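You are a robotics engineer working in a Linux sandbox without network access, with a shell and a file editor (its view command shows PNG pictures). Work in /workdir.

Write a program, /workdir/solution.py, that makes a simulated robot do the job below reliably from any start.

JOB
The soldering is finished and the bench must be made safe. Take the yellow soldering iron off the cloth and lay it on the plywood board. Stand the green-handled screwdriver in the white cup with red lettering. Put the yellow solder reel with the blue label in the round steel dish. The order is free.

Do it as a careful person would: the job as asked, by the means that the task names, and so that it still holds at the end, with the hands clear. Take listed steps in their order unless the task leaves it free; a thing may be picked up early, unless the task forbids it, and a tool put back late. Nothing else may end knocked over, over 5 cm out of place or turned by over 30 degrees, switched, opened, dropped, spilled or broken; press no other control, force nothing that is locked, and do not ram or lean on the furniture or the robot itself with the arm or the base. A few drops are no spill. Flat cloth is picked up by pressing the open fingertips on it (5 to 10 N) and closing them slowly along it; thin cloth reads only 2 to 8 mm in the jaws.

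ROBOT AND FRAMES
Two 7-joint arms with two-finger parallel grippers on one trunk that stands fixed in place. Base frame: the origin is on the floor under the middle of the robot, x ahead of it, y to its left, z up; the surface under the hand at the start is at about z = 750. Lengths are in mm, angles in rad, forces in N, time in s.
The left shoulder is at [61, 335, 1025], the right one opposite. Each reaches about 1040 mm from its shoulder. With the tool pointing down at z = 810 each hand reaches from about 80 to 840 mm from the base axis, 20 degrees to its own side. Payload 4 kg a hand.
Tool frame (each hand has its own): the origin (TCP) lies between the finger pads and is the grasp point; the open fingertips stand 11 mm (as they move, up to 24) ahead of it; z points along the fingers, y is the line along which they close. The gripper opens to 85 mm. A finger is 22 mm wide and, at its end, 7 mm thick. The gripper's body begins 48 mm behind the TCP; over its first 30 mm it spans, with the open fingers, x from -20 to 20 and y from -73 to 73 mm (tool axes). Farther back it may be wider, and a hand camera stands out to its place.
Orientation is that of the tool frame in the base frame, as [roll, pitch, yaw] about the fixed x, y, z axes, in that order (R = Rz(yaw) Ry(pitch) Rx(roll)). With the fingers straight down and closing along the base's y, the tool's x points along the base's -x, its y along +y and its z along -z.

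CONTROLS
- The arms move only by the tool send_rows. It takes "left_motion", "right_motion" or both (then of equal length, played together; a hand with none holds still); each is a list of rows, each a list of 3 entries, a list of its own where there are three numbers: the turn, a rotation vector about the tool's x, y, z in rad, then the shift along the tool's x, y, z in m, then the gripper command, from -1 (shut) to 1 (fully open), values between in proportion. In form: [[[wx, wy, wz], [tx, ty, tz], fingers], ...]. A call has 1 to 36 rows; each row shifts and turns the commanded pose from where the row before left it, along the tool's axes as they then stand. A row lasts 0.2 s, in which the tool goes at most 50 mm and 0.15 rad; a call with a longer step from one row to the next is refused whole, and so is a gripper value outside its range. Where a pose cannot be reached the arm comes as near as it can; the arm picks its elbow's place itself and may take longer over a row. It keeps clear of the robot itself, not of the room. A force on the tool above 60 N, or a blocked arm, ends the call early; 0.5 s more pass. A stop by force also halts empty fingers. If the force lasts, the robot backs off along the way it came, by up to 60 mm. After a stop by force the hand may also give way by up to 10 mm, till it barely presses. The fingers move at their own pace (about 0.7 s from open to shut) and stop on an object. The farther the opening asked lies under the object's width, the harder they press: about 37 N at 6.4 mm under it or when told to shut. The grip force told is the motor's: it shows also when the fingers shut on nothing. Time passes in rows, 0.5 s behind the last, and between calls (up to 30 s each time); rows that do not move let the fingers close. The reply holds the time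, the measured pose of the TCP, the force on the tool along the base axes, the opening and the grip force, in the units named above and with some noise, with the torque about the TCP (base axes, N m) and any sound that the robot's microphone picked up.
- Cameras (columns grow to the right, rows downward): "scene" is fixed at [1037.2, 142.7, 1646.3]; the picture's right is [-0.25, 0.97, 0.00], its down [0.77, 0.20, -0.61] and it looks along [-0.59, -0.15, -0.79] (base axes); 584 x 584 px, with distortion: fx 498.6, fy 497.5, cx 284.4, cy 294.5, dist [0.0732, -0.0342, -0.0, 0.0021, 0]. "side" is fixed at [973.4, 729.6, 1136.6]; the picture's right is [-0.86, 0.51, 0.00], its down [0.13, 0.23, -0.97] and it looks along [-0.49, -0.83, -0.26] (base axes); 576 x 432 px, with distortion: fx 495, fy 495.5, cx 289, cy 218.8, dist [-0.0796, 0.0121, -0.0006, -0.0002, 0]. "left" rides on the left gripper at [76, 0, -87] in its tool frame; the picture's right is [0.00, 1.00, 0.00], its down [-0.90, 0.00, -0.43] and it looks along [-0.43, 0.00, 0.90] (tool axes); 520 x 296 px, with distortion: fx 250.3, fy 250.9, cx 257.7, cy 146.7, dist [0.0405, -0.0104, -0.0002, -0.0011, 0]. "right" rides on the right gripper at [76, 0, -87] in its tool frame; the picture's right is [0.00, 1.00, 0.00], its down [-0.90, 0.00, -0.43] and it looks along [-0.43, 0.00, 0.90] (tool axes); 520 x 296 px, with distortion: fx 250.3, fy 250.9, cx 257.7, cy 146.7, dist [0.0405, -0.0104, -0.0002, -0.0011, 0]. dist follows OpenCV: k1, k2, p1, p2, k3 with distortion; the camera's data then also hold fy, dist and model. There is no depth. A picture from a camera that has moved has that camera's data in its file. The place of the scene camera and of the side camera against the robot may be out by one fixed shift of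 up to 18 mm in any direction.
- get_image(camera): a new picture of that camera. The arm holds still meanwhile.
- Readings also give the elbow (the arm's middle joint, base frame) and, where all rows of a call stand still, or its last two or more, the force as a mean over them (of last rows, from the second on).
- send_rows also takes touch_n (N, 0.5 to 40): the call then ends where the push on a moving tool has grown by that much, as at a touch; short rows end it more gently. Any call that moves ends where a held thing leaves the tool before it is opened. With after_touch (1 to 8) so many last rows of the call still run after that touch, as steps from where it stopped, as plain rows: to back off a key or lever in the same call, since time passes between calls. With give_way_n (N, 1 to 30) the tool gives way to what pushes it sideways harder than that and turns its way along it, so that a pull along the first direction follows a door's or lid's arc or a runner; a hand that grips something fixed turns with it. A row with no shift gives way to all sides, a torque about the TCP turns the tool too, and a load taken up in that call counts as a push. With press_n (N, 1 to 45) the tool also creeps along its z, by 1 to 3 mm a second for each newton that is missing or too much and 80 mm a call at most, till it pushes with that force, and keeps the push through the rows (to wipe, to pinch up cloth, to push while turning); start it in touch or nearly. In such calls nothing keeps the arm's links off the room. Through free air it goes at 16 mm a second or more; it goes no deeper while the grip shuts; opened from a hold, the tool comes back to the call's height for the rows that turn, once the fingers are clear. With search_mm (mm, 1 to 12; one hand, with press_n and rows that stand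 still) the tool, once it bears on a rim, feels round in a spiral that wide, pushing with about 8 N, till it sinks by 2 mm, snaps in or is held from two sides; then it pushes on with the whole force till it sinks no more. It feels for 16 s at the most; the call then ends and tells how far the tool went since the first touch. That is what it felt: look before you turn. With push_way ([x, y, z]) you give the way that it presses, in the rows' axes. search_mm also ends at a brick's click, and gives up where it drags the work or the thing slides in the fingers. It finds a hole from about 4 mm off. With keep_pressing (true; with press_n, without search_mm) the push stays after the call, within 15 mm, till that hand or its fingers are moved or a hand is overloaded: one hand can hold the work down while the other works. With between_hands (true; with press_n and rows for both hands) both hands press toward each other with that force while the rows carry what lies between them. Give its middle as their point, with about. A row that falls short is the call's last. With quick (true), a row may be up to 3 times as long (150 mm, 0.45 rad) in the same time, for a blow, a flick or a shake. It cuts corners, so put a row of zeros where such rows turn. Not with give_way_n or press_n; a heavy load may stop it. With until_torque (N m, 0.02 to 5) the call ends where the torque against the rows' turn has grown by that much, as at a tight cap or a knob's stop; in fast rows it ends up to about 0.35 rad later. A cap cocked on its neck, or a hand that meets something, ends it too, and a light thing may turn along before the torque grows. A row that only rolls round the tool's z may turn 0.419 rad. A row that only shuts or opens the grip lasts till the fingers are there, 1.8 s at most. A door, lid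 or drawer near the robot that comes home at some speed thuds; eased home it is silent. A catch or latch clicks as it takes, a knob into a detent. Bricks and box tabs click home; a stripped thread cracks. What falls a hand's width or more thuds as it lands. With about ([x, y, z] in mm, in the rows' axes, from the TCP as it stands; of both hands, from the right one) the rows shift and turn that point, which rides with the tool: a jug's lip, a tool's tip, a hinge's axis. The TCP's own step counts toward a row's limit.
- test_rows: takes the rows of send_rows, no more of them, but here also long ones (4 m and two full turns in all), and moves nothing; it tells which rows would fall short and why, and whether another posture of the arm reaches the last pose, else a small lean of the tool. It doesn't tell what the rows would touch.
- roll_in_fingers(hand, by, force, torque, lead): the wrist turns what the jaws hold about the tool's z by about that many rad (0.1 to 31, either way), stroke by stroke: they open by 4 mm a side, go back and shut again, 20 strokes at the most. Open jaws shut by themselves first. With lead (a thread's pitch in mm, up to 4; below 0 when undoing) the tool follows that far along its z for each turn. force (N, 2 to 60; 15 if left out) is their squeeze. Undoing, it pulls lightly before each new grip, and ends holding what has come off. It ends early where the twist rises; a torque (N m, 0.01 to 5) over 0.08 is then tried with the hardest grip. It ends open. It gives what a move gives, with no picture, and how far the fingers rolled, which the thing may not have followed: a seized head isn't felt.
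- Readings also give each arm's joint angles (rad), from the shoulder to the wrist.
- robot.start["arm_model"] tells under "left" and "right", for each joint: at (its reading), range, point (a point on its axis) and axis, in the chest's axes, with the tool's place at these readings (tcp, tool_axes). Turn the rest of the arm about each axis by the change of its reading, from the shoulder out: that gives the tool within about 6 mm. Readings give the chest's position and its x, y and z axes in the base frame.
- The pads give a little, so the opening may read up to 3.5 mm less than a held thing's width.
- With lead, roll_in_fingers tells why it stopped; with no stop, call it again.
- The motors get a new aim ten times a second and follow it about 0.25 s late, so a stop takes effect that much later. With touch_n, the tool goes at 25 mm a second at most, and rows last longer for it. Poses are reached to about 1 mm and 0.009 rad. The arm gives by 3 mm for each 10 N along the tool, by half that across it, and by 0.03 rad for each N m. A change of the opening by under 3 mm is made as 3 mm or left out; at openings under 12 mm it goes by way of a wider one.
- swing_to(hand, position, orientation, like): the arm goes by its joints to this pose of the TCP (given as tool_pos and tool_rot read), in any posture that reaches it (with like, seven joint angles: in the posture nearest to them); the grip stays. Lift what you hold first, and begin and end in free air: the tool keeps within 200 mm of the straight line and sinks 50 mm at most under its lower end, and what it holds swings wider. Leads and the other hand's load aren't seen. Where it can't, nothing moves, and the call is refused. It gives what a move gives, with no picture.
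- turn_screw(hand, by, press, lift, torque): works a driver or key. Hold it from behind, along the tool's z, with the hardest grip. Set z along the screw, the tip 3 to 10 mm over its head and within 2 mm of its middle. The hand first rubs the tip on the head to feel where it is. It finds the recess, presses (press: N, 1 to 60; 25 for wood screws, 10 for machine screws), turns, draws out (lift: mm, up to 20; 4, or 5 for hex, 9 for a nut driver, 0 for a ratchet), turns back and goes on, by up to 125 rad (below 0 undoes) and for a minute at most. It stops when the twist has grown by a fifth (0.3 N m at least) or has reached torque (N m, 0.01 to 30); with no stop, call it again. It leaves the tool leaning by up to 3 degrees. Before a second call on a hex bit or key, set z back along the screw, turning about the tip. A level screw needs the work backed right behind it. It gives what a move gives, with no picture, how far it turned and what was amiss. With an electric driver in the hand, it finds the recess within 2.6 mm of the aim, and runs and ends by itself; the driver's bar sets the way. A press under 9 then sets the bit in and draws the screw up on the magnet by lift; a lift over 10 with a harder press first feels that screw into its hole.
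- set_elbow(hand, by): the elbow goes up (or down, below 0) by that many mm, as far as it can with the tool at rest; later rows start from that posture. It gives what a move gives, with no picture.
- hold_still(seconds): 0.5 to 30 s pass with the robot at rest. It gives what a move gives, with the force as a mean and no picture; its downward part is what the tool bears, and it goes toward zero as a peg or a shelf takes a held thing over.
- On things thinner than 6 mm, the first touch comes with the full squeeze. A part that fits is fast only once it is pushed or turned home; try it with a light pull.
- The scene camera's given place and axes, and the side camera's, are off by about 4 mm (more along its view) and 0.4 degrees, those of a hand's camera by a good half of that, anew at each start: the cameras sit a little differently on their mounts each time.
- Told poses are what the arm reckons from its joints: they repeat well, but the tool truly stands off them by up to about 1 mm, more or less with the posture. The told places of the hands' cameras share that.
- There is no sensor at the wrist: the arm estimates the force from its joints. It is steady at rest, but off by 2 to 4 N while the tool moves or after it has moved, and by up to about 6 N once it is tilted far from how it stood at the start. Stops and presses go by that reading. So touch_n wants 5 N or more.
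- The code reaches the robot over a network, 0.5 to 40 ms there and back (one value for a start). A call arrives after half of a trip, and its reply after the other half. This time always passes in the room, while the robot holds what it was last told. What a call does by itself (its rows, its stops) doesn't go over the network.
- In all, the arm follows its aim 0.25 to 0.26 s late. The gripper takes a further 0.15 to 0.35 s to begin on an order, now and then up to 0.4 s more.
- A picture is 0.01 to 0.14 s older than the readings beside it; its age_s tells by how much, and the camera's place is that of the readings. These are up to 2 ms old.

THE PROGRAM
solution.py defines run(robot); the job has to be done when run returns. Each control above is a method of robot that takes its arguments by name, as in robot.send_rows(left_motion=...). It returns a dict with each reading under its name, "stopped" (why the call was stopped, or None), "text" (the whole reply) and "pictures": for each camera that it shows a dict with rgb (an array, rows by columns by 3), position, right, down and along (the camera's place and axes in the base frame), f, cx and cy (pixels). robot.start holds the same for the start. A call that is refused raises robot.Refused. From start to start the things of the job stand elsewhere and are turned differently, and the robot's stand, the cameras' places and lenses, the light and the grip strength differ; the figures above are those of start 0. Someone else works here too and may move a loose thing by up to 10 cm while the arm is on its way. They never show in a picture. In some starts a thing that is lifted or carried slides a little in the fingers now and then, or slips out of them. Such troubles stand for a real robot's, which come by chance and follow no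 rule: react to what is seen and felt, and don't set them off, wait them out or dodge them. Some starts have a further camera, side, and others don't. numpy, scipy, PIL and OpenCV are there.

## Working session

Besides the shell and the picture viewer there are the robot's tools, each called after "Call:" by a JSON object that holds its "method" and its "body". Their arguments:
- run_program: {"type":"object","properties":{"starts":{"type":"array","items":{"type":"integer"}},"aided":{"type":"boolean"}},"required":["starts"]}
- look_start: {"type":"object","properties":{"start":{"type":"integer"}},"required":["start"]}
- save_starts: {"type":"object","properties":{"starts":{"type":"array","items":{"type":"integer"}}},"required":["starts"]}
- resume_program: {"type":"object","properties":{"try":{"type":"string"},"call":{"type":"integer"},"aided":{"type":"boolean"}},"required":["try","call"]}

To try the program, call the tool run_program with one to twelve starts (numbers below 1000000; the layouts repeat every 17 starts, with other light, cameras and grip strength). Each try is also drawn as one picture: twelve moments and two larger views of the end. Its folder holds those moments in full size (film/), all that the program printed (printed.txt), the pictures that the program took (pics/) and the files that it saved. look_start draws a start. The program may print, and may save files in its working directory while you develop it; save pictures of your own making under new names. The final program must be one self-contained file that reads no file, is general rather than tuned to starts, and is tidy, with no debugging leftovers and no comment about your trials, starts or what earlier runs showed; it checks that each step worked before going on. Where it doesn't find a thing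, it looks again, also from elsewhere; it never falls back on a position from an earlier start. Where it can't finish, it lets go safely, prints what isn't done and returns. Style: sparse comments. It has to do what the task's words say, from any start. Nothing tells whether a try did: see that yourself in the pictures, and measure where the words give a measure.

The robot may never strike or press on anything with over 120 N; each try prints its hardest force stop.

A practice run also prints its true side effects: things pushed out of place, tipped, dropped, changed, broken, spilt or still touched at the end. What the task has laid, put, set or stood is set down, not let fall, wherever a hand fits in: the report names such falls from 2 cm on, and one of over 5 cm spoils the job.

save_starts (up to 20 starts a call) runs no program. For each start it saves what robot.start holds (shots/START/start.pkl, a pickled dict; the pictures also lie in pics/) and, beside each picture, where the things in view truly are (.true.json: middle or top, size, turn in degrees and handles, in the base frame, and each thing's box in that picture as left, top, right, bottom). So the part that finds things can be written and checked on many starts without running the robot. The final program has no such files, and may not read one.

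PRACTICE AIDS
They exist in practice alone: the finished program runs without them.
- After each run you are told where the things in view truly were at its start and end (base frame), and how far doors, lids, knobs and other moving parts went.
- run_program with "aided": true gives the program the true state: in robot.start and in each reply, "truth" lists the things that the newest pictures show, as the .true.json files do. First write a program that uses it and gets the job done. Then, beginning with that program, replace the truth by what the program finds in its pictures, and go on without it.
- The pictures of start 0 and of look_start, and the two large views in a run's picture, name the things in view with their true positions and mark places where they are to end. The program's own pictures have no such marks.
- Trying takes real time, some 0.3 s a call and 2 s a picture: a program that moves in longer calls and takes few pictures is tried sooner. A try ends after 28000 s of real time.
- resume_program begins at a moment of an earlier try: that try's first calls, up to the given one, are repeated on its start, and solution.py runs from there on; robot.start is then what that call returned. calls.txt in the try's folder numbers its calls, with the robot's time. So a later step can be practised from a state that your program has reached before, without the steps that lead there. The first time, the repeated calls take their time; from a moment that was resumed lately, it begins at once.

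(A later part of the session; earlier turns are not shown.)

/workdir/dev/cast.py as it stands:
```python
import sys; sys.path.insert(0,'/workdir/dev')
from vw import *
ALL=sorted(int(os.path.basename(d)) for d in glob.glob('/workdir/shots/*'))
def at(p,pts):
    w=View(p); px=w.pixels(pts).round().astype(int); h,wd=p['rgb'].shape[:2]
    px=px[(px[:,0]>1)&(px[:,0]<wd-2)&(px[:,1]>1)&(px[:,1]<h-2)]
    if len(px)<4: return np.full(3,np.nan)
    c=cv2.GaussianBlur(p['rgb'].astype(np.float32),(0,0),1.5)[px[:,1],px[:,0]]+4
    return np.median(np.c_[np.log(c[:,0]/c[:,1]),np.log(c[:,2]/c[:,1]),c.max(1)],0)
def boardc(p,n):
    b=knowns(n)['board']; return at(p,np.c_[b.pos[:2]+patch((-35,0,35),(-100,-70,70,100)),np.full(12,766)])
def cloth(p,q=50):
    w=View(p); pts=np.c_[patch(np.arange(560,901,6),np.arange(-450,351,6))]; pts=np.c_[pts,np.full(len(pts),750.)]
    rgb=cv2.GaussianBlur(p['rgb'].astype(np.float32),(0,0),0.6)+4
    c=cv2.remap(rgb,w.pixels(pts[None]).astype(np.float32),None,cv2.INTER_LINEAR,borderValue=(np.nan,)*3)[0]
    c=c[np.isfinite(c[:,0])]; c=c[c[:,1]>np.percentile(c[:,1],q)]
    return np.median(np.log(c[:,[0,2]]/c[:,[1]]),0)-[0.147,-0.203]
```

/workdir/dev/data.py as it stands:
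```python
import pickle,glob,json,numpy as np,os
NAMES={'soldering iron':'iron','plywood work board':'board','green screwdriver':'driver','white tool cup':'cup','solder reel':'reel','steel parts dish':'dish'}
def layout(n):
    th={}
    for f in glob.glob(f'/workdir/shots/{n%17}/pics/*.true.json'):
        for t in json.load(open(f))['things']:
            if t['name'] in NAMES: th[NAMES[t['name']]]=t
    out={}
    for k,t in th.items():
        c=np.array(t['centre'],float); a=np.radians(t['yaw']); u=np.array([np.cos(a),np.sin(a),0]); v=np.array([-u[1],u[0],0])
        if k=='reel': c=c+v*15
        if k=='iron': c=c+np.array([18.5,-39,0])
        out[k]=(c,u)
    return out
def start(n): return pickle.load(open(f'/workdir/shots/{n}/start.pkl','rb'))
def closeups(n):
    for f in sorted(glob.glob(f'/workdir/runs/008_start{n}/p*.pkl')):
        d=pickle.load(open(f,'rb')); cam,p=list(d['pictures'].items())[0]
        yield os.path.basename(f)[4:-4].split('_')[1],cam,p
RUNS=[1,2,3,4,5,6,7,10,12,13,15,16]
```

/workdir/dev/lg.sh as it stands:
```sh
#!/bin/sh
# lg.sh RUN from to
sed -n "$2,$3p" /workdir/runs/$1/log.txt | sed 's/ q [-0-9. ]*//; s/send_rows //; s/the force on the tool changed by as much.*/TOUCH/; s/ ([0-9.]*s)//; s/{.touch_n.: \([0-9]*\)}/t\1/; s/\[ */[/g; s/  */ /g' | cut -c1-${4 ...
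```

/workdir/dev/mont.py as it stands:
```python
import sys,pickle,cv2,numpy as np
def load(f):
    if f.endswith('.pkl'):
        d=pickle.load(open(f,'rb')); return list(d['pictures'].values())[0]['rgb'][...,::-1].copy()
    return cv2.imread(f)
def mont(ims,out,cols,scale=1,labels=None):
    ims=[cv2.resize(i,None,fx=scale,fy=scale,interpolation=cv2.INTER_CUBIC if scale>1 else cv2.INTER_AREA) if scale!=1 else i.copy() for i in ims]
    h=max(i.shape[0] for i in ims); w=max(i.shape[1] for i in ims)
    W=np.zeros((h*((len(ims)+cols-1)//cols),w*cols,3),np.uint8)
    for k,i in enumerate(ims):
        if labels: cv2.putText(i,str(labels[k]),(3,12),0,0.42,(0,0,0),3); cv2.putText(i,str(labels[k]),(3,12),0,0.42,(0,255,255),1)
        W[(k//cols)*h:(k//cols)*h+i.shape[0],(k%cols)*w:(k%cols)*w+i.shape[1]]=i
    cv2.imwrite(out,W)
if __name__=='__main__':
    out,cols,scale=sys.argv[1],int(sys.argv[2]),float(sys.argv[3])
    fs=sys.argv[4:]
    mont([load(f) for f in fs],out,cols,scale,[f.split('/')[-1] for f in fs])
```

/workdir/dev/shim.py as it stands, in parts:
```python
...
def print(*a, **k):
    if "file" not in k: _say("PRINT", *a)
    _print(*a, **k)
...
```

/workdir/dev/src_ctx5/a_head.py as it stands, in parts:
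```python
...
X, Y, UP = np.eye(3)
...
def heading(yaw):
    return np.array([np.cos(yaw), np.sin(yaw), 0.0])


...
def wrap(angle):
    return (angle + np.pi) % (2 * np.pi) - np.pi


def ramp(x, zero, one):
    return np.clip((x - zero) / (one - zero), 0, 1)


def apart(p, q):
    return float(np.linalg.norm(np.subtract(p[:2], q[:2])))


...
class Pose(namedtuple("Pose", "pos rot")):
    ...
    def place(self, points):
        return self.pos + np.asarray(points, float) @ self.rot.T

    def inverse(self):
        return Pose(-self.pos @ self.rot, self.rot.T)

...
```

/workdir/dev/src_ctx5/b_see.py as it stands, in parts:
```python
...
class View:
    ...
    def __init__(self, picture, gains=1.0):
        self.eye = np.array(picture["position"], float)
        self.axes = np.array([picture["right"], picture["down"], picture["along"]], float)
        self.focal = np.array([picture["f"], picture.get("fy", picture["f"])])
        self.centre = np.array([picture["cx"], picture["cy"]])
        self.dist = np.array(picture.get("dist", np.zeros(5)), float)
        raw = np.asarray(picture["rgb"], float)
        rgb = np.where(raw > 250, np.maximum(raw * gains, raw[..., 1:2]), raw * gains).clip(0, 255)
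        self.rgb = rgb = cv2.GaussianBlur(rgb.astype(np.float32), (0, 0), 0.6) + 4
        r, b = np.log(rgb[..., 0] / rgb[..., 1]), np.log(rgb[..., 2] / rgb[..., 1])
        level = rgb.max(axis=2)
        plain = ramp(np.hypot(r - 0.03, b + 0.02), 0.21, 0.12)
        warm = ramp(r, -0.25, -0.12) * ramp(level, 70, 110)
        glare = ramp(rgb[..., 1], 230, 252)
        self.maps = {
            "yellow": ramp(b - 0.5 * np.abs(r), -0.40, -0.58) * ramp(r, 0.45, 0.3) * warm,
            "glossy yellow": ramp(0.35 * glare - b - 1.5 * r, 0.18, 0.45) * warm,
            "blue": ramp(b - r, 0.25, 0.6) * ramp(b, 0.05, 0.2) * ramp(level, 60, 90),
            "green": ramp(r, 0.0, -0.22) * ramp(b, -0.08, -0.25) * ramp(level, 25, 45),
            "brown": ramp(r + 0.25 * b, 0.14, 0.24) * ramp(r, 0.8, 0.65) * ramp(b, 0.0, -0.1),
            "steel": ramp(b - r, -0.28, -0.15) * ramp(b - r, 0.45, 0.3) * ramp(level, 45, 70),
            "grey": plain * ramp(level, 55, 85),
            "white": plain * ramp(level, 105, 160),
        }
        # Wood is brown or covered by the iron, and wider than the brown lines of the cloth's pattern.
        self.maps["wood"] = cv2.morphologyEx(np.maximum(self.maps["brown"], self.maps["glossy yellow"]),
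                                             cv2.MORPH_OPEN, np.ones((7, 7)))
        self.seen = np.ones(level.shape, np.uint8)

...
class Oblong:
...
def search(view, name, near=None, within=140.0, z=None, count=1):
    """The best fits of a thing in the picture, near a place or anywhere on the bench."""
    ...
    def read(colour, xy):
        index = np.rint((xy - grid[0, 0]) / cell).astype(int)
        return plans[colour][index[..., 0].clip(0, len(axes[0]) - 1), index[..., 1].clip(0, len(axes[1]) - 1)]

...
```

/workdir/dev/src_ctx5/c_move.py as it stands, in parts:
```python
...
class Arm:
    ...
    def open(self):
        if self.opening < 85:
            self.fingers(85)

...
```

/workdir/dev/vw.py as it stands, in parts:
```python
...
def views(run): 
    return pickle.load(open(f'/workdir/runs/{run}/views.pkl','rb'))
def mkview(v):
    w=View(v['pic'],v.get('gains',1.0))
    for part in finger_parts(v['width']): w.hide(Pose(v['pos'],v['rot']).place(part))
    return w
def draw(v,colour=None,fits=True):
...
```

```bash
cd /workdir && cat dev/vw.py && cat dev/lib.py && dev/lg.sh 025_start16 95 130 150 && python3 dev/vw.py 025_start16 12 14 17 36 47 72
```

```text
import sys; sys.path.insert(0,'/workdir/dev')
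from lib import *
from mont import mont
def views(run): 
    return pickle.load(open(f'/workdir/runs/{run}/views.pkl','rb'))
def mkview(v):
    w=View(v['pic'],v.get('gains',1.0))
    for part in finger_parts(v['width']): w.hide(Pose(v['pos'],v['rot']).place(part))
    return w
def draw(v,colour=None,fits=True):
    w=mkview(v); im=v['pic']['rgb'][...,::-1].copy()
    if colour: im=cv2.cvtColor((w.maps[colour]*255).astype(np.uint8),cv2.COLOR_GRAY2BGR)
    cs,_=cv2.findContours(1-w.seen,cv2.RETR_LIST,cv2.CHAIN_APPROX_NONE); cv2.drawContours(im,cs,-1,(255,0,255),1)
    if fits:
      for name,near,within,z,out in v['asks']:
        for pos,yaw,sc,gr in out[:1]:
            pts,_=SHAPES[name].outline(w,pos[None,:2],yaw,pos[2])
            for p in w.pixels(np.c_[pts[0],np.full(len(pts[0]),pos[2])]): cv2.circle(im,tuple(int(round(a)) for a in p),1,(255,255,0),-1)
    return im
if __name__=='__main__':
    run=sys.argv[1]; ns=[int(a) for a in sys.argv[2:]]
    V=[v for v in views(run) if not ns or v['n'] in ns]
    mont([draw(v) for v in V],'viz/v.png',3,1,[v['n'] for v in V])
import sys,glob; sys.path.insert(0,'/workdir/dev')
from data import *
exec(''.join(open(f).read() for f in sorted(glob.glob('/workdir/src/*.py'))))
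np.set_printoptions(precision=2,suppress=True,linewidth=200)
class FakeRobot:
    class Refused(Exception): pass
    def __init__(s,n): s.start=start(n)
def knowns(n):
    L=layout(n); out={}
    for k,nm in (('iron','iron'),('board','board'),('driver','screwdriver'),('cup','cup'),('dish','dish'),('reel','reel')):
        c,u=L[k]; yaw=np.arctan2(u[1],u[0]) if k in('iron','board','driver') else 0.
        if k=='driver': c=c-22.75*u
        out[nm]=Found(np.r_[c[:2],SHAPES[nm].z],yaw,1,0)
    return out
 168.1 == lay_iron
 170.5 #73 left 3 [635.6 32.8 1023.1] F [2.5 1.4 -1.4] w 85.1
 170.5 see 74 board [642.5 31.8]@90 s0.86 g-1.2
 172.4 #75 left 5 [637.4 -7.4 947.3] F [-1.3 0.5 -2. ] w 85.1
 172.4 see 76 iron [651.1 -32.7]@-89 s0.43 g-3.9
 173.7 #77 left 1 [637.2 -6.9 964.3] F [0.1 2. -2.5] w 85.1
 177.4 #78 swing_to left 0 [329.8 479.9 1110.1] F [1.3 -1.5 -1.2] w 85.1
 178.9 #79 right 1 [330. -480.3 1110.3] F [-0.2 -0.8 0.8] w 85.1
 178.9 see fixed iron [661.6 -2.8]@90 s0.80 g0.8 [617. -63.7]@173 s0.28 g-2.0 [790.5 -26.8]@-174 s0.26 g-4.4
 178.9 see 81 iron
 178.9 see 82 iron [466.8 71.6]@100 s0.19 g1.4 [262.8 19.5]@143 s0.17 g-2.0 [679.2 -482.9]@-19 s0.17 g-0.7
 191.5 #83 left 18 [636.3 -3. 928.6] F [0.9 0.8 -1.9] w 85.1
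 191.5 see 84 iron [655.5 -10.7]@90 s0.72 g-0.4
 195.9 #85 left 15 [651.2 -14.2 906.9] F [1. 0.8 -1.3] w 85.1
 197.2 #86 left 1 [651.4 -14.1 907.1] F [1. 0.8 -1.2] w 42.0
 197.2 see 87 iron [650.4 -29.7]@-91 s0.43 g-3.1
 197.2 PRINT lay_iron: the iron is no longer in sight
 197.2 == back_off
 197.2 == -> back_off 
 197.2 == -> lay_iron 
 197.2 == lay_iron
 199.2 #88 left 1 [651.4 -14.1 907.1] F [1. 0.9 -1.2] w 85.1
 202.3 #89 left 13 [636.2 33.7 1022.6] F [-0.5 -1.1 -2.5] w 85.1
 202.3 see 90 board [641.8 31.8]@90 s0.86 g-0.7
 204.5 #91 left 5 [632.2 -3.7 948. ] F [0.9 -0.1 -1.3] w 85.1
 204.5 see 92 iron [651.1 -32.9]@-89 s0.48 g-4.2
 206.0 #93 left 1 [632.6 -3.8 965.2] F [1.3 0.7 0.4] w 85.1
 209.6 #94 swing_to left 0 [329.9 479.7 1110.5] F [0.7 0.7 -1.6] w 85.1
 209.6 see fixed iron [661.6 -2.9]@90 s0.79 g0.8 [617.1 -63.2]@172 s0.28 g-2.2 [790.5 -26.7]@-174 s0.25 g-4.3
 209.6 see 96 iron [355.5 318.9]@132 s0.11 g-0.1 [738.8 487.8]@70 s0.10 g-1.2
 209.6 see 97 iron [389. 73.5]@65 s0.20 g-1.0 [375.3 -56.5]@88 s0.19 g0.5 [446.7 -72.7]@74 s0.19 g-2.1
 222.2 #98 left 18 [637.4 -2.9 929.2] F [1.6 -0.1 -0.4] w 85.1
 222.2 see 99 iron [651.1 -33.6]@-89 s0.43 g-4.5
 226.1 #100 left 13 [613.2 -40. 929.1] F [3.1 0.8 -1.8] w 85.1
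 226.1 see 101 iron [653. -1.1]@91 s0.70 g-2.3
 229.8 #102 left 11 [629.9 5.4 948.4] F [-0.1 0.8 -0.3] w 85.1
```

View /workdir/viz/v.png

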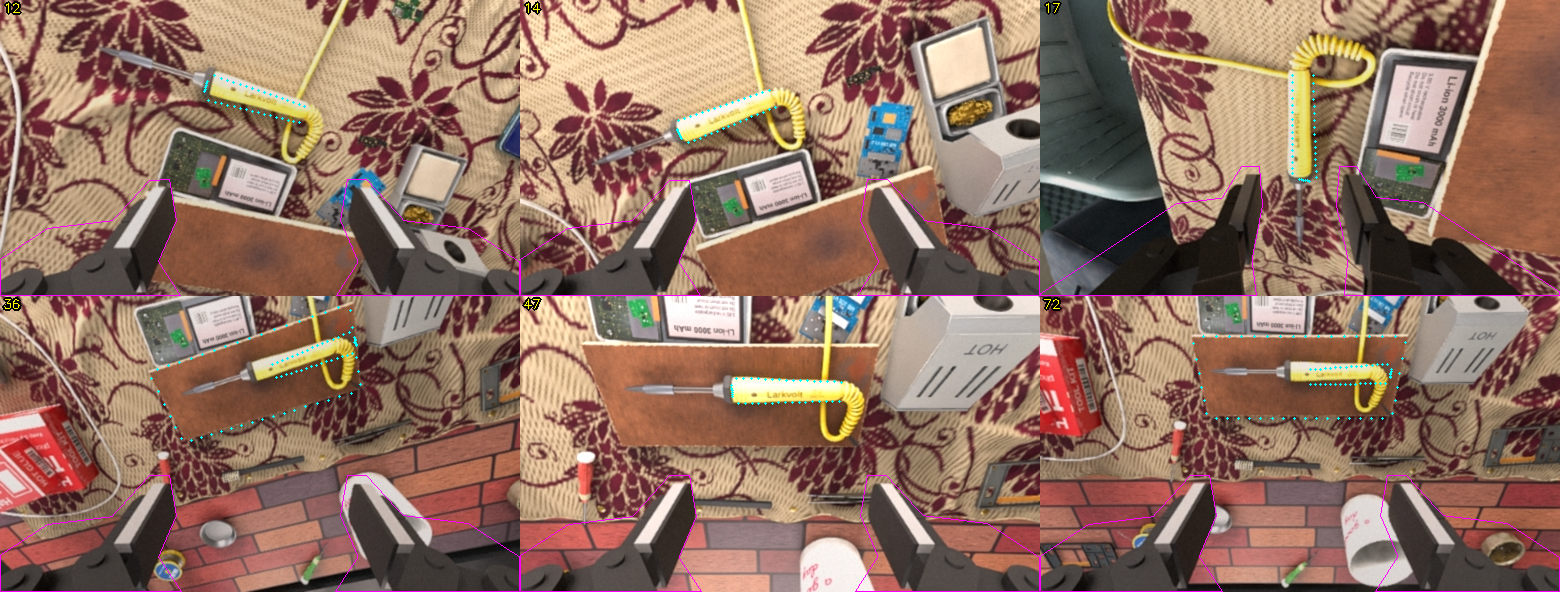

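```bash
cd /workdir && python3 - <<'E'
import sys; sys.path.insert(0,'dev')
from vw import *
V={v['n']:v for v in views('025_start16')}
print(V[72]['gains'], V[52]['gains'])
v=V[72]; raw=v['pic']['rgb']
for y in range(62,92,2): print(y, raw[y,270], raw[y,300], raw[y,320])
ims=[]
for n in (12,36,72,47):
    ims+= [cv2.resize(draw(V[n],None,False)[20:170,120:400],None,fx=2,fy=2), cv2.resize(draw(V[n],'glossy yellow',False)[20:170,120:400],None,fx=2,fy=2)]
mont(ims,'viz/v.png',2,1,list(range(8)))
E
```

```text
[0.99 1.   0.99] [1.06 1.   0.95]
62 [108  70  44] [126  76  46] [234 196  50]
64 [105  73  34] [116  73  41] [220 180  39]
66 [216 198 153] [123  92  63] [204 170  52]
68 [235 227 209] [232 219 194] [240 225 165]
70 [239 232 220] [236 229 205] [240 231 199]
72 [236 229 211] [238 230 199] [239 232 196]
74 [236 229 197] [236 228 179] [238 233 180]
76 [237 230 169] [226 208 112] [238 233 144]
78 [233 225 129] [219 193  73] [235 228 105]
80 [235 228 124] [239 223 107] [234 226  96]
82 [235 226 116] [230 211 111] [208 192  93]
84 [173 159  77] [128  90  40] [95 65 11]
86 [77 51 28] [108  66  41] [94 60 18]
88 [76 50 39] [106  64  42] [90 58 19]
90 [78 52 41] [107  67  46] [91 56 20]
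```

View /workdir/viz/v.png

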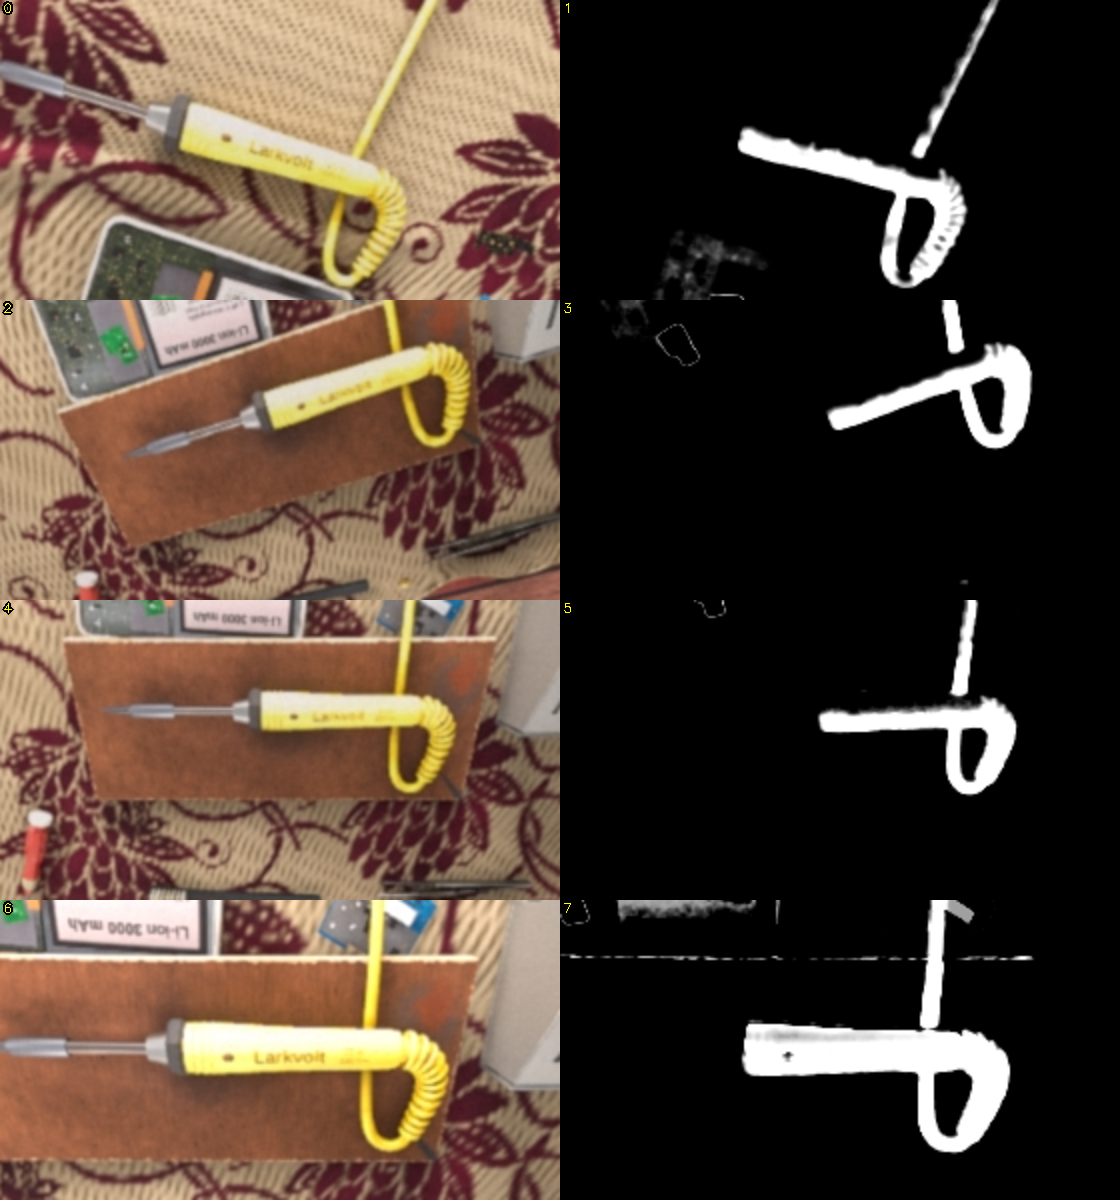

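```bash
cd /workdir && cat dev/data.py; cat > dev/ev_iron.py <<'E'
import sys; sys.path.insert(0,'/workdir/dev')
from vw import *
import lib, os
def cases(name,tname):
    out=[]
    for f in sorted(glob.glob('/workdir/runs/*/views.pkl')):
        run=f.split('/')[-2]
        if int(run[:3])<11: continue
        for v in views(run):
            tr=[t for t in v['truth'] or [] if t['name']==tname]
            for a in v['asks']:
                if a[0]==name and a[1] is not None and tr and 'side' in v: out.append((run,v,a,tr[0]))
    return out
if __name__=='__main__':
    C=cases('iron','soldering iron'); print(len(C))
    pickle.dump(C,open('/tmp/iron_cases.pkl','wb'))
    tops=np.array([np.percentile(v['pic']['rgb'][...,1],[99,99.5,99.9]) for _,v,_,_ in C])
    print(np.percentile(tops,[0,5,25,50,100],axis=0))
E
python3 dev/ev_iron.py
```

```text
import pickle,glob,json,numpy as np,os
NAMES={'soldering iron':'iron','plywood work board':'board','green screwdriver':'driver','white tool cup':'cup','solder reel':'reel','steel parts dish':'dish'}
def layout(n):
    th={}
    for f in glob.glob(f'/workdir/shots/{n%17}/pics/*.true.json'):
        for t in json.load(open(f))['things']:
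            if t['name'] in NAMES: th[NAMES[t['name']]]=t
    out={}
    for k,t in th.items():
        c=np.array(t['centre'],float); a=np.radians(t['yaw']); u=np.array([np.cos(a),np.sin(a),0]); v=np.array([-u[1],u[0],0])
        if k=='reel': c=c+v*15
        if k=='iron': c=c+np.array([18.5,-39,0])
        out[k]=(c,u)
    return out
def start(n): return pickle.load(open(f'/workdir/shots/{n}/start.pkl','rb'))
def closeups(n):
    for f in sorted(glob.glob(f'/workdir/runs/008_start{n}/p*.pkl')):
        d=pickle.load(open(f,'rb')); cam,p=list(d['pictures'].items())[0]
        yield os.path.basename(f)[4:-4].split('_')[1],cam,p
RUNS=[1,2,3,4,5,6,7,10,12,13,15,16]
264
[[186.   195.   202.  ]
 [215.   218.15 223.6 ]
 [235.   241.75 247.  ]
 [249.   253.   255.  ]
 [255.   255.   255.  ]]
```

```bash
cd /workdir && cat > dev/ev_iron2.py <<'E'
import sys; sys.path.insert(0,'/workdir/dev')
from vw import *
C=pickle.load(open('/tmp/iron_cases.pkl','rb'))
def variant(w,kind):
    rgb=w.rgb; r, b = np.log(rgb[..., 0] / rgb[..., 1]), np.log(rgb[..., 2] / rgb[..., 1]); level=rgb.max(2)
    warm = ramp(r, -0.25, -0.12) * ramp(level, 70, 110)
    if kind=='old': return w.maps['glossy yellow']
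    k,lo,hi,c=kind
    top=np.percentile(rgb[...,1],99.7)
    glare=ramp(rgb[...,1]/top,lo,hi)
    return ramp(c*glare-b-1.5*r,0.18,0.45)*warm
def ev(kind,verbose=False):
    res=[]
    for run,v,a,t in C[::2]+[c for c in C[1::2] if c[0]=='025_start16']:
        w=mkview(v); w.maps['glossy yellow']=variant(w,kind)
        a_=np.radians(t['yaw']); u=heading(a_); n=np.cross(UP,u)
        c=np.array(t['centre'],float)-39*u-18*n
        if apart(c,a[1])>a[2]: continue
        f=search(w,'iron',a[1],a[2],a[3])
        if not f: res.append((run,v['n'],0,99,99,9,0)); continue
        f=f[0]; d=f.pos-c
        res.append((run,v['n'],f.score,d@u,d@n,abs(wrap(f.yaw-a_)),f.grow))
    R=np.array([r[2:] for r in res]); ok=(R[:,3]<0.3)&(np.abs(R[:,1])<12)
    print(kind,len(R),'bad',(~ok).sum(),'score pct',np.percentile(R[:,0],[2,10,50]),'<0.6:',(R[:,0]<0.6).sum(),'along',R[ok,1].mean().round(1),R[ok,1].std().round(1),'across',R[ok,2].mean().round(1),R[ok,2].std().round(1),'grow',np.percentile(R[:,4],[2,10,50,98]))
    if verbose:
        for r,o in zip(res,ok):
            if not o or r[2]<0.65: print('   ',r[0],r[1],np.array(r[2:]))
if __name__=='__main__':
    for k in eval(sys.argv[1]): ev(k,len(sys.argv)>2)
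E
(python3 dev/ev_iron2.py "['old',(0,0.89,0.975,0.35),(0,0.86,0.95,0.35)]" & python3 dev/ev_iron2.py "[(0,0.86,0.95,0.42),(0,0.89,0.975,0.42),(0,0.82,0.93,0.35)]"; wait)
```

```text
old 157 bad 36 score pct [0.39 0.45 0.88] <0.6: 32 along 2.0 4.2 across 1.0 2.7 grow [-4.36 -3.83 -0.18  1.17]
(0, 0.89, 0.975, 0.35) 157 bad 18 score pct [0.53 0.82 0.9 ] <0.6: 4 along 1.5 4.2 across 1.0 2.3 grow [-1.83 -0.81 -0.16  1.18]
(0, 0.86, 0.95, 0.35) 157 bad 18 score pct [0.53 0.84 0.91] <0.6: 4 along 1.4 4.1 across 0.9 2.2 grow [-0.86 -0.54 -0.05  1.23]
(0, 0.86, 0.95, 0.42) 157 bad 18 score pct [0.54 0.86 0.94] <0.6: 4 along 1.4 4.1 across 0.8 2.1 grow [-0.85 -0.47 -0.04  1.25]
(0, 0.89, 0.975, 0.42) 157 bad 18 score pct [0.53 0.85 0.94] <0.6: 4 along 1.5 4.2 across 0.9 2.2 grow [-1.49 -0.71 -0.14  1.18]
(0, 0.82, 0.93, 0.35) 157 bad 18 score pct [0.53 0.83 0.92] <0.6: 4 along 1.4 4.1 across 0.8 2.1 grow [-0.85 -0.36  0.01  1.27]
```

```bash
cd /workdir && python3 dev/ev_iron2.py "[(0,0.86,0.95,0.42)]" v; cat dev/ev_scene.py
```

```text
(0, 0.86, 0.95, 0.42) 157 bad 18 score pct [0.54 0.86 0.94] <0.6: 4 along 1.4 4.1 across 0.8 2.1 grow [-0.85 -0.47 -0.04  1.25]
    011_start12 20 [  0.86 -14.9   -1.7    0.    -0.81]
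    011_start12 34 [  0.86 -15.15  -1.77   0.    -0.86]
    011_start12 48 [  0.88 -14.92  -1.9    0.    -0.84]
    011_start12 62 [  0.87 -14.95  -1.72   0.    -0.8 ]
    011_start12 76 [  0.86 -14.83  -1.65   0.    -0.82]
    011_start12 90 [  0.87 -15.24  -1.8    0.    -0.83]
    011_start12 104 [  0.86 -14.59  -1.76   0.    -0.89]
    011_start12 118 [  0.84 -15.11  -1.69   0.    -0.87]
    011_start12 132 [  0.87 -15.15  -1.73   0.    -0.81]
    011_start12 146 [  0.87 -15.34  -1.85   0.    -0.83]
    011_start13 24 [  0.83 -15.95  -4.42   0.    -0.59]
    011_start7 36 [  0.5  -67.99  17.81   1.78  -2.31]
    011_start7 68 [ 0.49  8.26 -0.7   3.09  1.61]
    011_start7 80 [  0.81 -14.75  -0.69   0.01  -0.16]
    011_start7 94 [  0.9  -14.84  -0.66   0.01  -0.18]
    011_start7 108 [  0.83 -14.    -0.96   0.01  -0.18]
    025_start16 153 [ 0.5  16.63 10.15  3.11 -0.13]
    025_start16 105 [ 0.48 16.61 10.36  3.11 -0.09]
import sys,time; sys.path.insert(0,'dev')
from cast import *
for k in sys.argv[1].split(','):
    good=[];bad=[]
    for n in ALL:
        K=knowns(n); R=FakeRobot(n); w=View(R.start['pictures']['scene'],Camera(R,'scene').gains)
        fs=search(w,k,count=3)
        i=[j for j,f in enumerate(fs) if apart(f.pos,K[k].pos)<45]
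        if i and i[0]==0: good.append(round(fs[0].score,2))
        else: bad.append((n,i,[round(f.score,2) for f in fs]))
    print(k,'good',len(good),'min',sorted(good)[:4],'BAD',bad,flush=True)
```

```bash
cd /workdir && python3 - <<'E'
p='src/b_see.py'; s=open(p).read()
s=s.replace('glare = ramp(rgb[..., 1], 230, 252)','glare = ramp(rgb[..., 1] / np.percentile(rgb[..., 1], 99.7), 0.86, 0.95)')
s=s.replace('ramp(0.35 * glare - b - 1.5 * r, 0.18, 0.45)','ramp(0.42 * glare - b - 1.5 * r, 0.18, 0.45)')
open(p,'w').write(s)
E
python3 - <<'E'
import sys; sys.path.insert(0,'/workdir/dev')
from vw import *
V={v['n']:v for v in views('025_start16')}
ims=[]
for n in (105,153):
    print([a[:4] for a in V[n]['asks']])
    ims+= [draw(V[n],None,False), draw(V[n],'glossy yellow',False), draw(V[n],'steel',False)]
mont(ims,'viz/v.png',3,1,list(range(8)))
E
python3 dev/ev_scene.py iron,board
```

```text
[('iron', array([790.5 , -26.72, 762.  ]), 140.0, 762.0)]
[('iron', array([790.07, -26.65, 762.  ]), 140.0, 762.0)]
iron good 96 min [0.47, 0.48, 0.5, 0.57] BAD [(109, [1], [0.39, 0.28, 0.24])]
board good 97 min [0.54, 0.65, 0.69, 0.77] BAD []
```

View /workdir/viz/v.png

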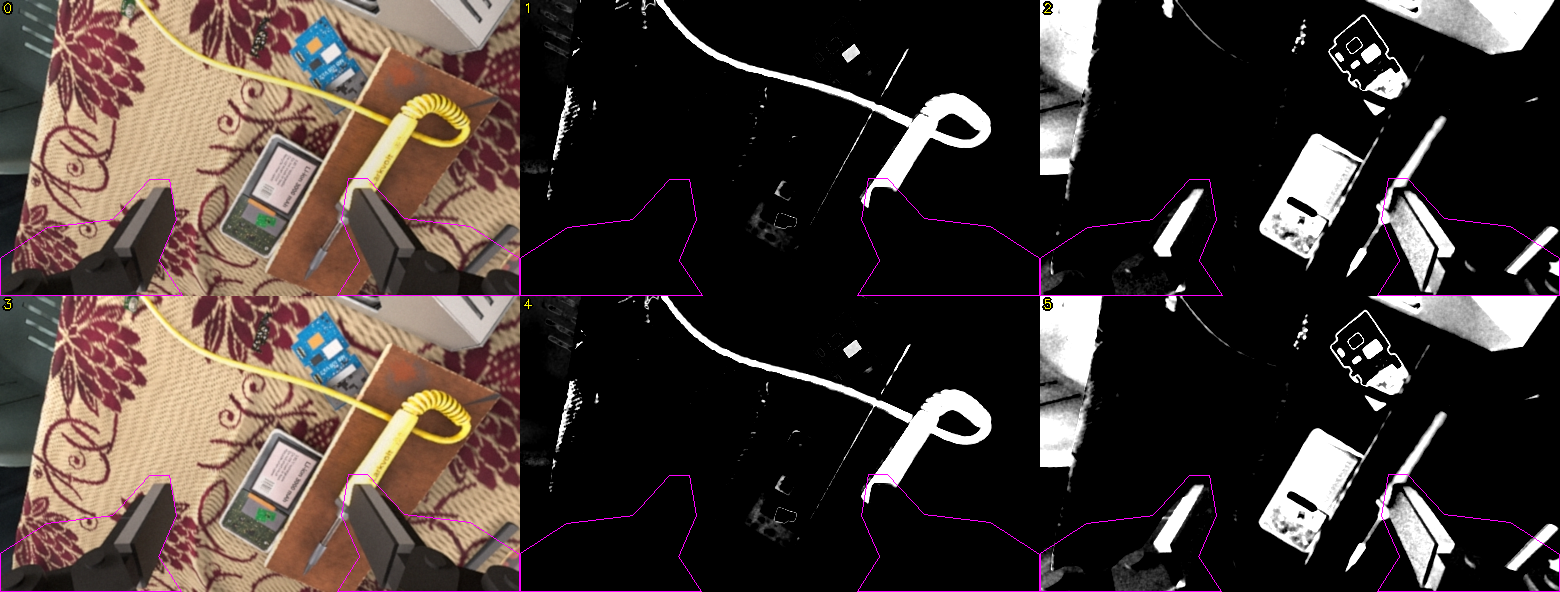

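```bash
cd /workdir && python3 - <<'E'
import sys; sys.path.insert(0,'/workdir/dev')
from vw import *
V={v['n']:v for v in views('025_start56')}
W={v['n']:v for v in views('024_start56')}
ims=[]
for v in (V[116],V[120],W[96]):
    ims+= [cv2.resize(draw(v,None,False)[60:296,140:380],None,fx=2,fy=2), cv2.resize(draw(v,'green',False)[60:296,140:380],None,fx=2,fy=2)]
    t=[t for t in v['truth'] if t['name']=='green screwdriver']
    if t: print(t[0], Pose(v['pos'],v['rot']).inverse().place(t[0]['centre']))
mont([ims[i] for i in (0,2,4,1,3,5)],'viz/v.png',3,1,[116,120,96]*2)
E
N=$(grep -n "== put_reel" runs/025_start14/log.txt | head -1 | cut -d: -f1); dev/lg.sh 025_start14 $N 400 130 | grep -v "see fixed\|see 4 \|see 5 \|== ->\|set_elbow" | grep -B3 -A2 "PRINT\|inhand" | cut -c1-140
```

```text
{'name': 'green screwdriver', 'centre': [344.0, 174.0, 756.0], 'size': [112.0, 16.0, 16.0], 'yaw': 106.0, 'tilt': 2, 'foot_top_z': [746.0, 766.0]} [25.54  1.4  37.21]
{'name': 'green screwdriver', 'centre': [327.0, -58.0, 938.0], 'size': [112.0, 16.0, 16.0], 'yaw': -25.0, 'tilt': 83, 'foot_top_z': [882.0, 995.0]} [28.49 -0.47 35.02]
{'name': 'green screwdriver', 'centre': [324.0, -57.0, 937.0], 'size': [112.0, 16.0, 16.0], 'yaw': -30.0, 'tilt': 83, 'foot_top_z': [881.0, 994.0]} [25.95  0.31 38.13]
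 122.9 see 54 reel [374.9 239.6]@0 s0.93 g-1.6
 124.6 #55 right 5 [407.2 229.1 807.5] F [0.8 0.2 -1.7] w 51.2
 125.8 #56 right 15 t6 [407.3 229.3 806.2] F [1.1 0.2 -0.6] w 51.2stopped in row 4 (right hand): TOUCH
 125.8 PRINT put_reel: the load came down on something
 125.8 == back_off
 128.8 #57 right 12 [270.5 157.5 862.2] F [-0.7 0.2 -1.2] w 51.2
--
 189.4 #97 right 1 [434.3 -145.2 776.6] F [-1.8 1.7 3.2] w 14.5
 190.9 #98 right 5 [434. -145.4 810.8] F [-0.7 1.7 1.1] w 14.5
 192.4 #99 right 31 [433.9 -144.9 854.2] F [-0.1 1.4 -1. ] w 0.0stopped in row 5 (right hand): the held thing left the tool; the c
 192.4 PRINT stand_screwdriver: it slipped out of the fingers
 192.4 == back_off
 193.5 #100 right 1 [434. -144.9 854.3] F [-0.2 1.5 -0.9] w 9.9
--
 218.9 #115 right 1 [434.7 -154.6 776.7] F [0.6 0.6 1.9] w 14.5
 220.6 #116 right 5 [434.5 -154.9 810.7] F [-0.3 0.3 -0.9] w 14.5
 225.4 #117 right 31 [376. -159.9 950.9] F [0.6 -1.6 1.1] w 0.0stopped in row 22 (right hand): the held thing left the tool; the c
 225.4 PRINT stand_screwdriver: it slipped out of the fingers
 225.4 == back_off
 226.5 #118 right 1 [376. -160. 951.] F [0.7 -1.6 1.3] w 9.9
--
 313.2 #163 left 36 [326. -83.5 981.8] F [-2.3 1.5 -1. ] w 13.9
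 314.0 #164 left 1 [325.9 -83.5 981.6] F [-2.1 1.6 -0.8] w 13.9
 314.0 #165 TRUE screwdriver[313, -90, 936]@38t93
 314.0 inhand 165 droop 0 [22.3 -0.1 36. ] [27.4 -0.9 39.2]
 314.0 see 165 cup [257.8 -129.8]@0 s0.78 g1.0
 315.6 #166 left 4 [282.6 -115.3 965.6] F [-1.9 2.8 -1. ] w 13.9
 315.6 #167 TRUE screwdriver[270, -122, 920]@33t93
 315.6 inhand 167 droop 0 [22.7 -0.1 36.2] [27.4 -0.7 39.2]
 315.6 see 167 cup [258.2 -129.4]@0 s0.85 g1.3
 319.3 #168 left 14 t8 [249.7 -134.3 908.3] F [-1.7 2.5 0. ] w 13.9
 319.3 #169 TRUE screwdriver[237, -141, 863]@34t93
 319.3 inhand 169 droop 4 [21.5 -0.1 38.1] [27.2 -0.8 39. ]
 319.3 see 169 cup [255.3 -131. ]@0 s0.38 g2.9
 319.3 PRINT stand_screwdriver: the cup is no longer in sight
 319.3 == back_off
 327.5 #170 left 36 [390.2 -199.8 958.4] F [-2.3 1.4 1.5] w 13.9
--
 359.2 #186 left 21 t6 [388.2 -199.3 775.6] F [-1.2 1.4 1.7] w 36.3stopped in row 18 (left hand): TOUCH
 360.6 #188 left 1 [387.5 -199.1 776.7] F [-1.4 2. 3.7] w 13.9
 361.9 #189 left 5 [388.7 -198.8 809.6] F [-1.1 0.6 -1. ] w 0.0stopped in row 5 (left hand): the held thing left the tool; the com
 361.9 PRINT stand_screwdriver: it slipped out of the fingers
 361.9 == back_off
 363.1 #190 left 1 [388.5 -198.6 809.6] F [-0.9 0. -0.9] w 9.9
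--
 395.7 #208 left 36 [325.2 -84.1 984.1] F [-2.2 0. -1.2] w 14.5
 396.4 #209 left 1 [325. -84.3 983.6] F [-2.5 0.2 -1.3] w 14.5
 396.4 #210 TRUE screwdriver[311, -90, 937]@57t85
 396.4 inhand 210 droop 0 [23.8 -0.1 36.4] [28.1 -2.1 40.1]
 396.4 see 210 cup [258.2 -129.7]@0 s0.74 g0.8
 397.9 #211 left 4 [282.5 -115. 967. ] F [-0.9 1.3 -0.4] w 14.5
 397.9 #212 TRUE screwdriver[269, -122, 920]@53t85
 397.9 inhand 212 droop 0 [24.3 -0.1 36.7] [28.2 -1.1 40.6]
 397.9 see 212 cup [258.5 -129.2]@0 s0.86 g1.2
 401.4 #213 left 14 t8 [249.9 -134.6 909.5] F [-2.2 1. 0.5] w 14.5
 401.4 #214 TRUE screwdriver[237, -141, 862]@53t85
 401.4 inhand 214 droop 0 [24.3 -0.1 36.7] [29.2 -1.3 40.1]
 401.4 see 214 cup [255.4 -131.2]@0 s0.46 g2.9
 403.3 #215 left 6 t8 [247.3 -135.1 880.3] F [-2.4 2.4 1.3] w 14.5
--
 415.2 see 222 cup [256.4 -130.9]@0 s0.91 g0.1
 415.2 == park
 420.7 #223 swing_to left 0 [330. 480. 1110.3] F [1. -1. -0.9] w 85.1
 420.7 PRINT All three things are in their places.
```

View /workdir/viz/v.png

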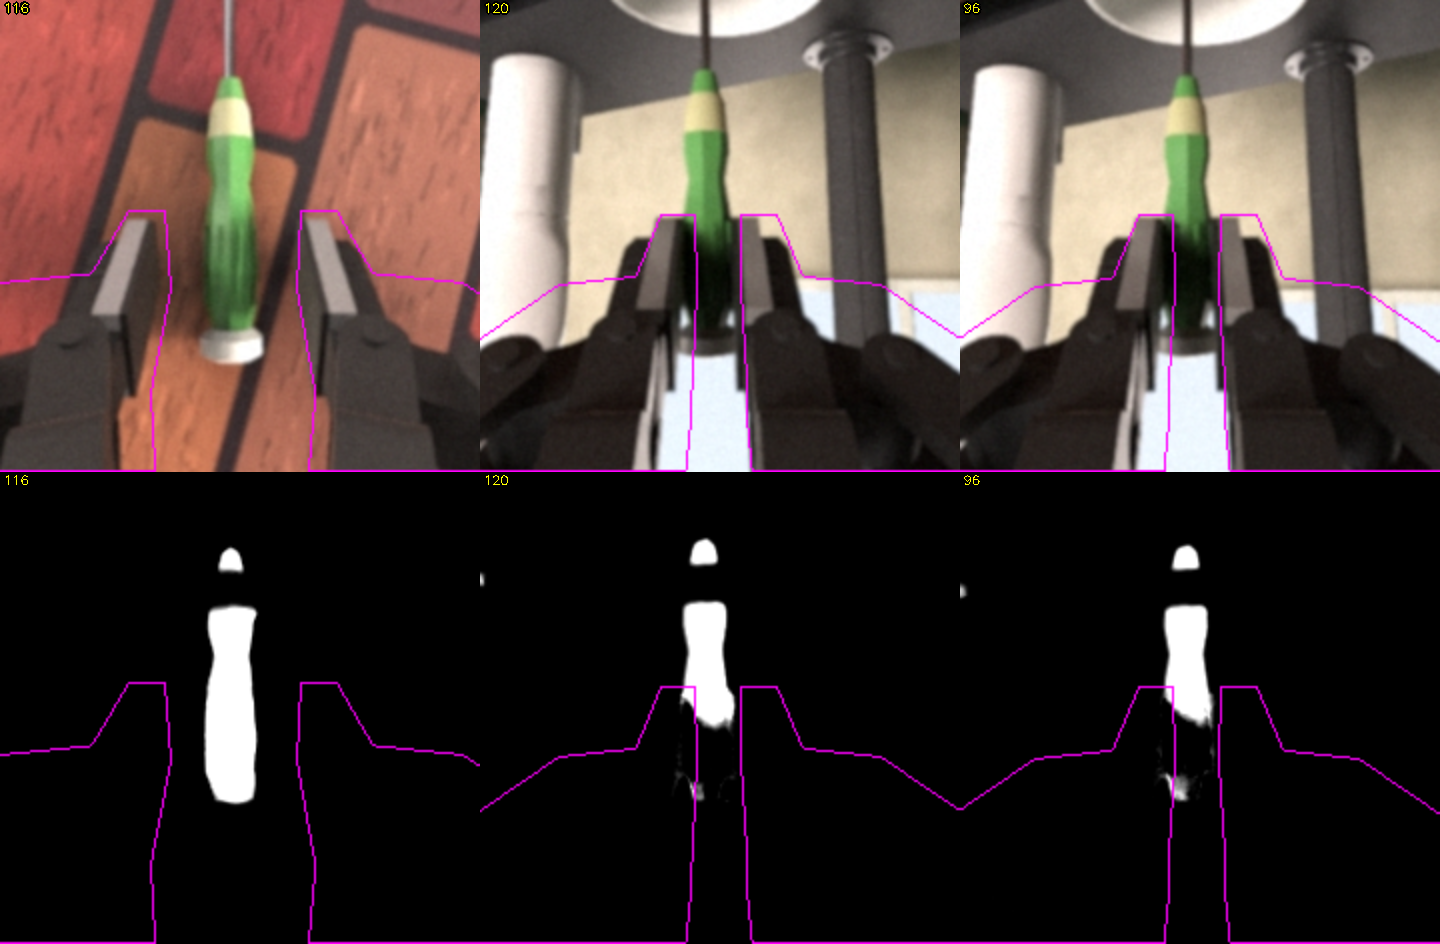

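```bash
cd /workdir && python3 - <<'E'
import sys; sys.path.insert(0,'/workdir/dev')
from vw import *
V={v['n']:v for v in views('025_start14')}
ims=[draw(V[n]) for n in (165,167,169)]+[draw(V[n],'white') for n in (165,167,169)]+[draw(V[n]) for n in (52,54,219) if n in V]
mont(ims,'viz/v.png',3,1,list(range(9)))
E
grep -h -A1 inhand runs/019*/log.txt runs/02[345]*/log.txt | grep "cup" | awk '{print $(NF-2), $(NF-1)}' | tr '\n' ';'
```

```text
s1.00 g1.2;s0.99 g1.0;s0.70 g1.9;s0.98 g2.0;s1.00 g2.2;s0.67 g2.7;s0.96 g-0.6;s1.00 g-0.6;s0.89 g-1.9;s0.99 g-0.1;s1.00 g-0.2;s0.95 g-0.7;s0.98 g0.5;s0.98 g0.2;s0.93 g-0.5;s0.83 g-0.1;s0.90 g-0.6;s0.73 g-1.3;s0.75 g0.8;s0.79 g0.9;s0.64 g1.5;s0.96 g0.8;s0.98 g0.7;s0.93 g1.2;s0.94 g-0.2;s0.88 g0.2;s0.97 g-0.1;s0.84 g-0.5;s0.92 g-0.3;s0.98 g-0.3;s0.86 g-1.1;s0.78 g1.0;s0.85 g1.3;s0.38 g2.9;s0.74 g0.8;s0.86 g1.2;s0.46 g2.9;s1.00 g-0.3;s1.00 g-0.5;s0.94 g-1.8;s0.98 g-0.6;s1.00 g-1.0;s0.95 g-2.9;s0.98 g2.3;s0.97 g2.5;s0.57 g3.4;
```

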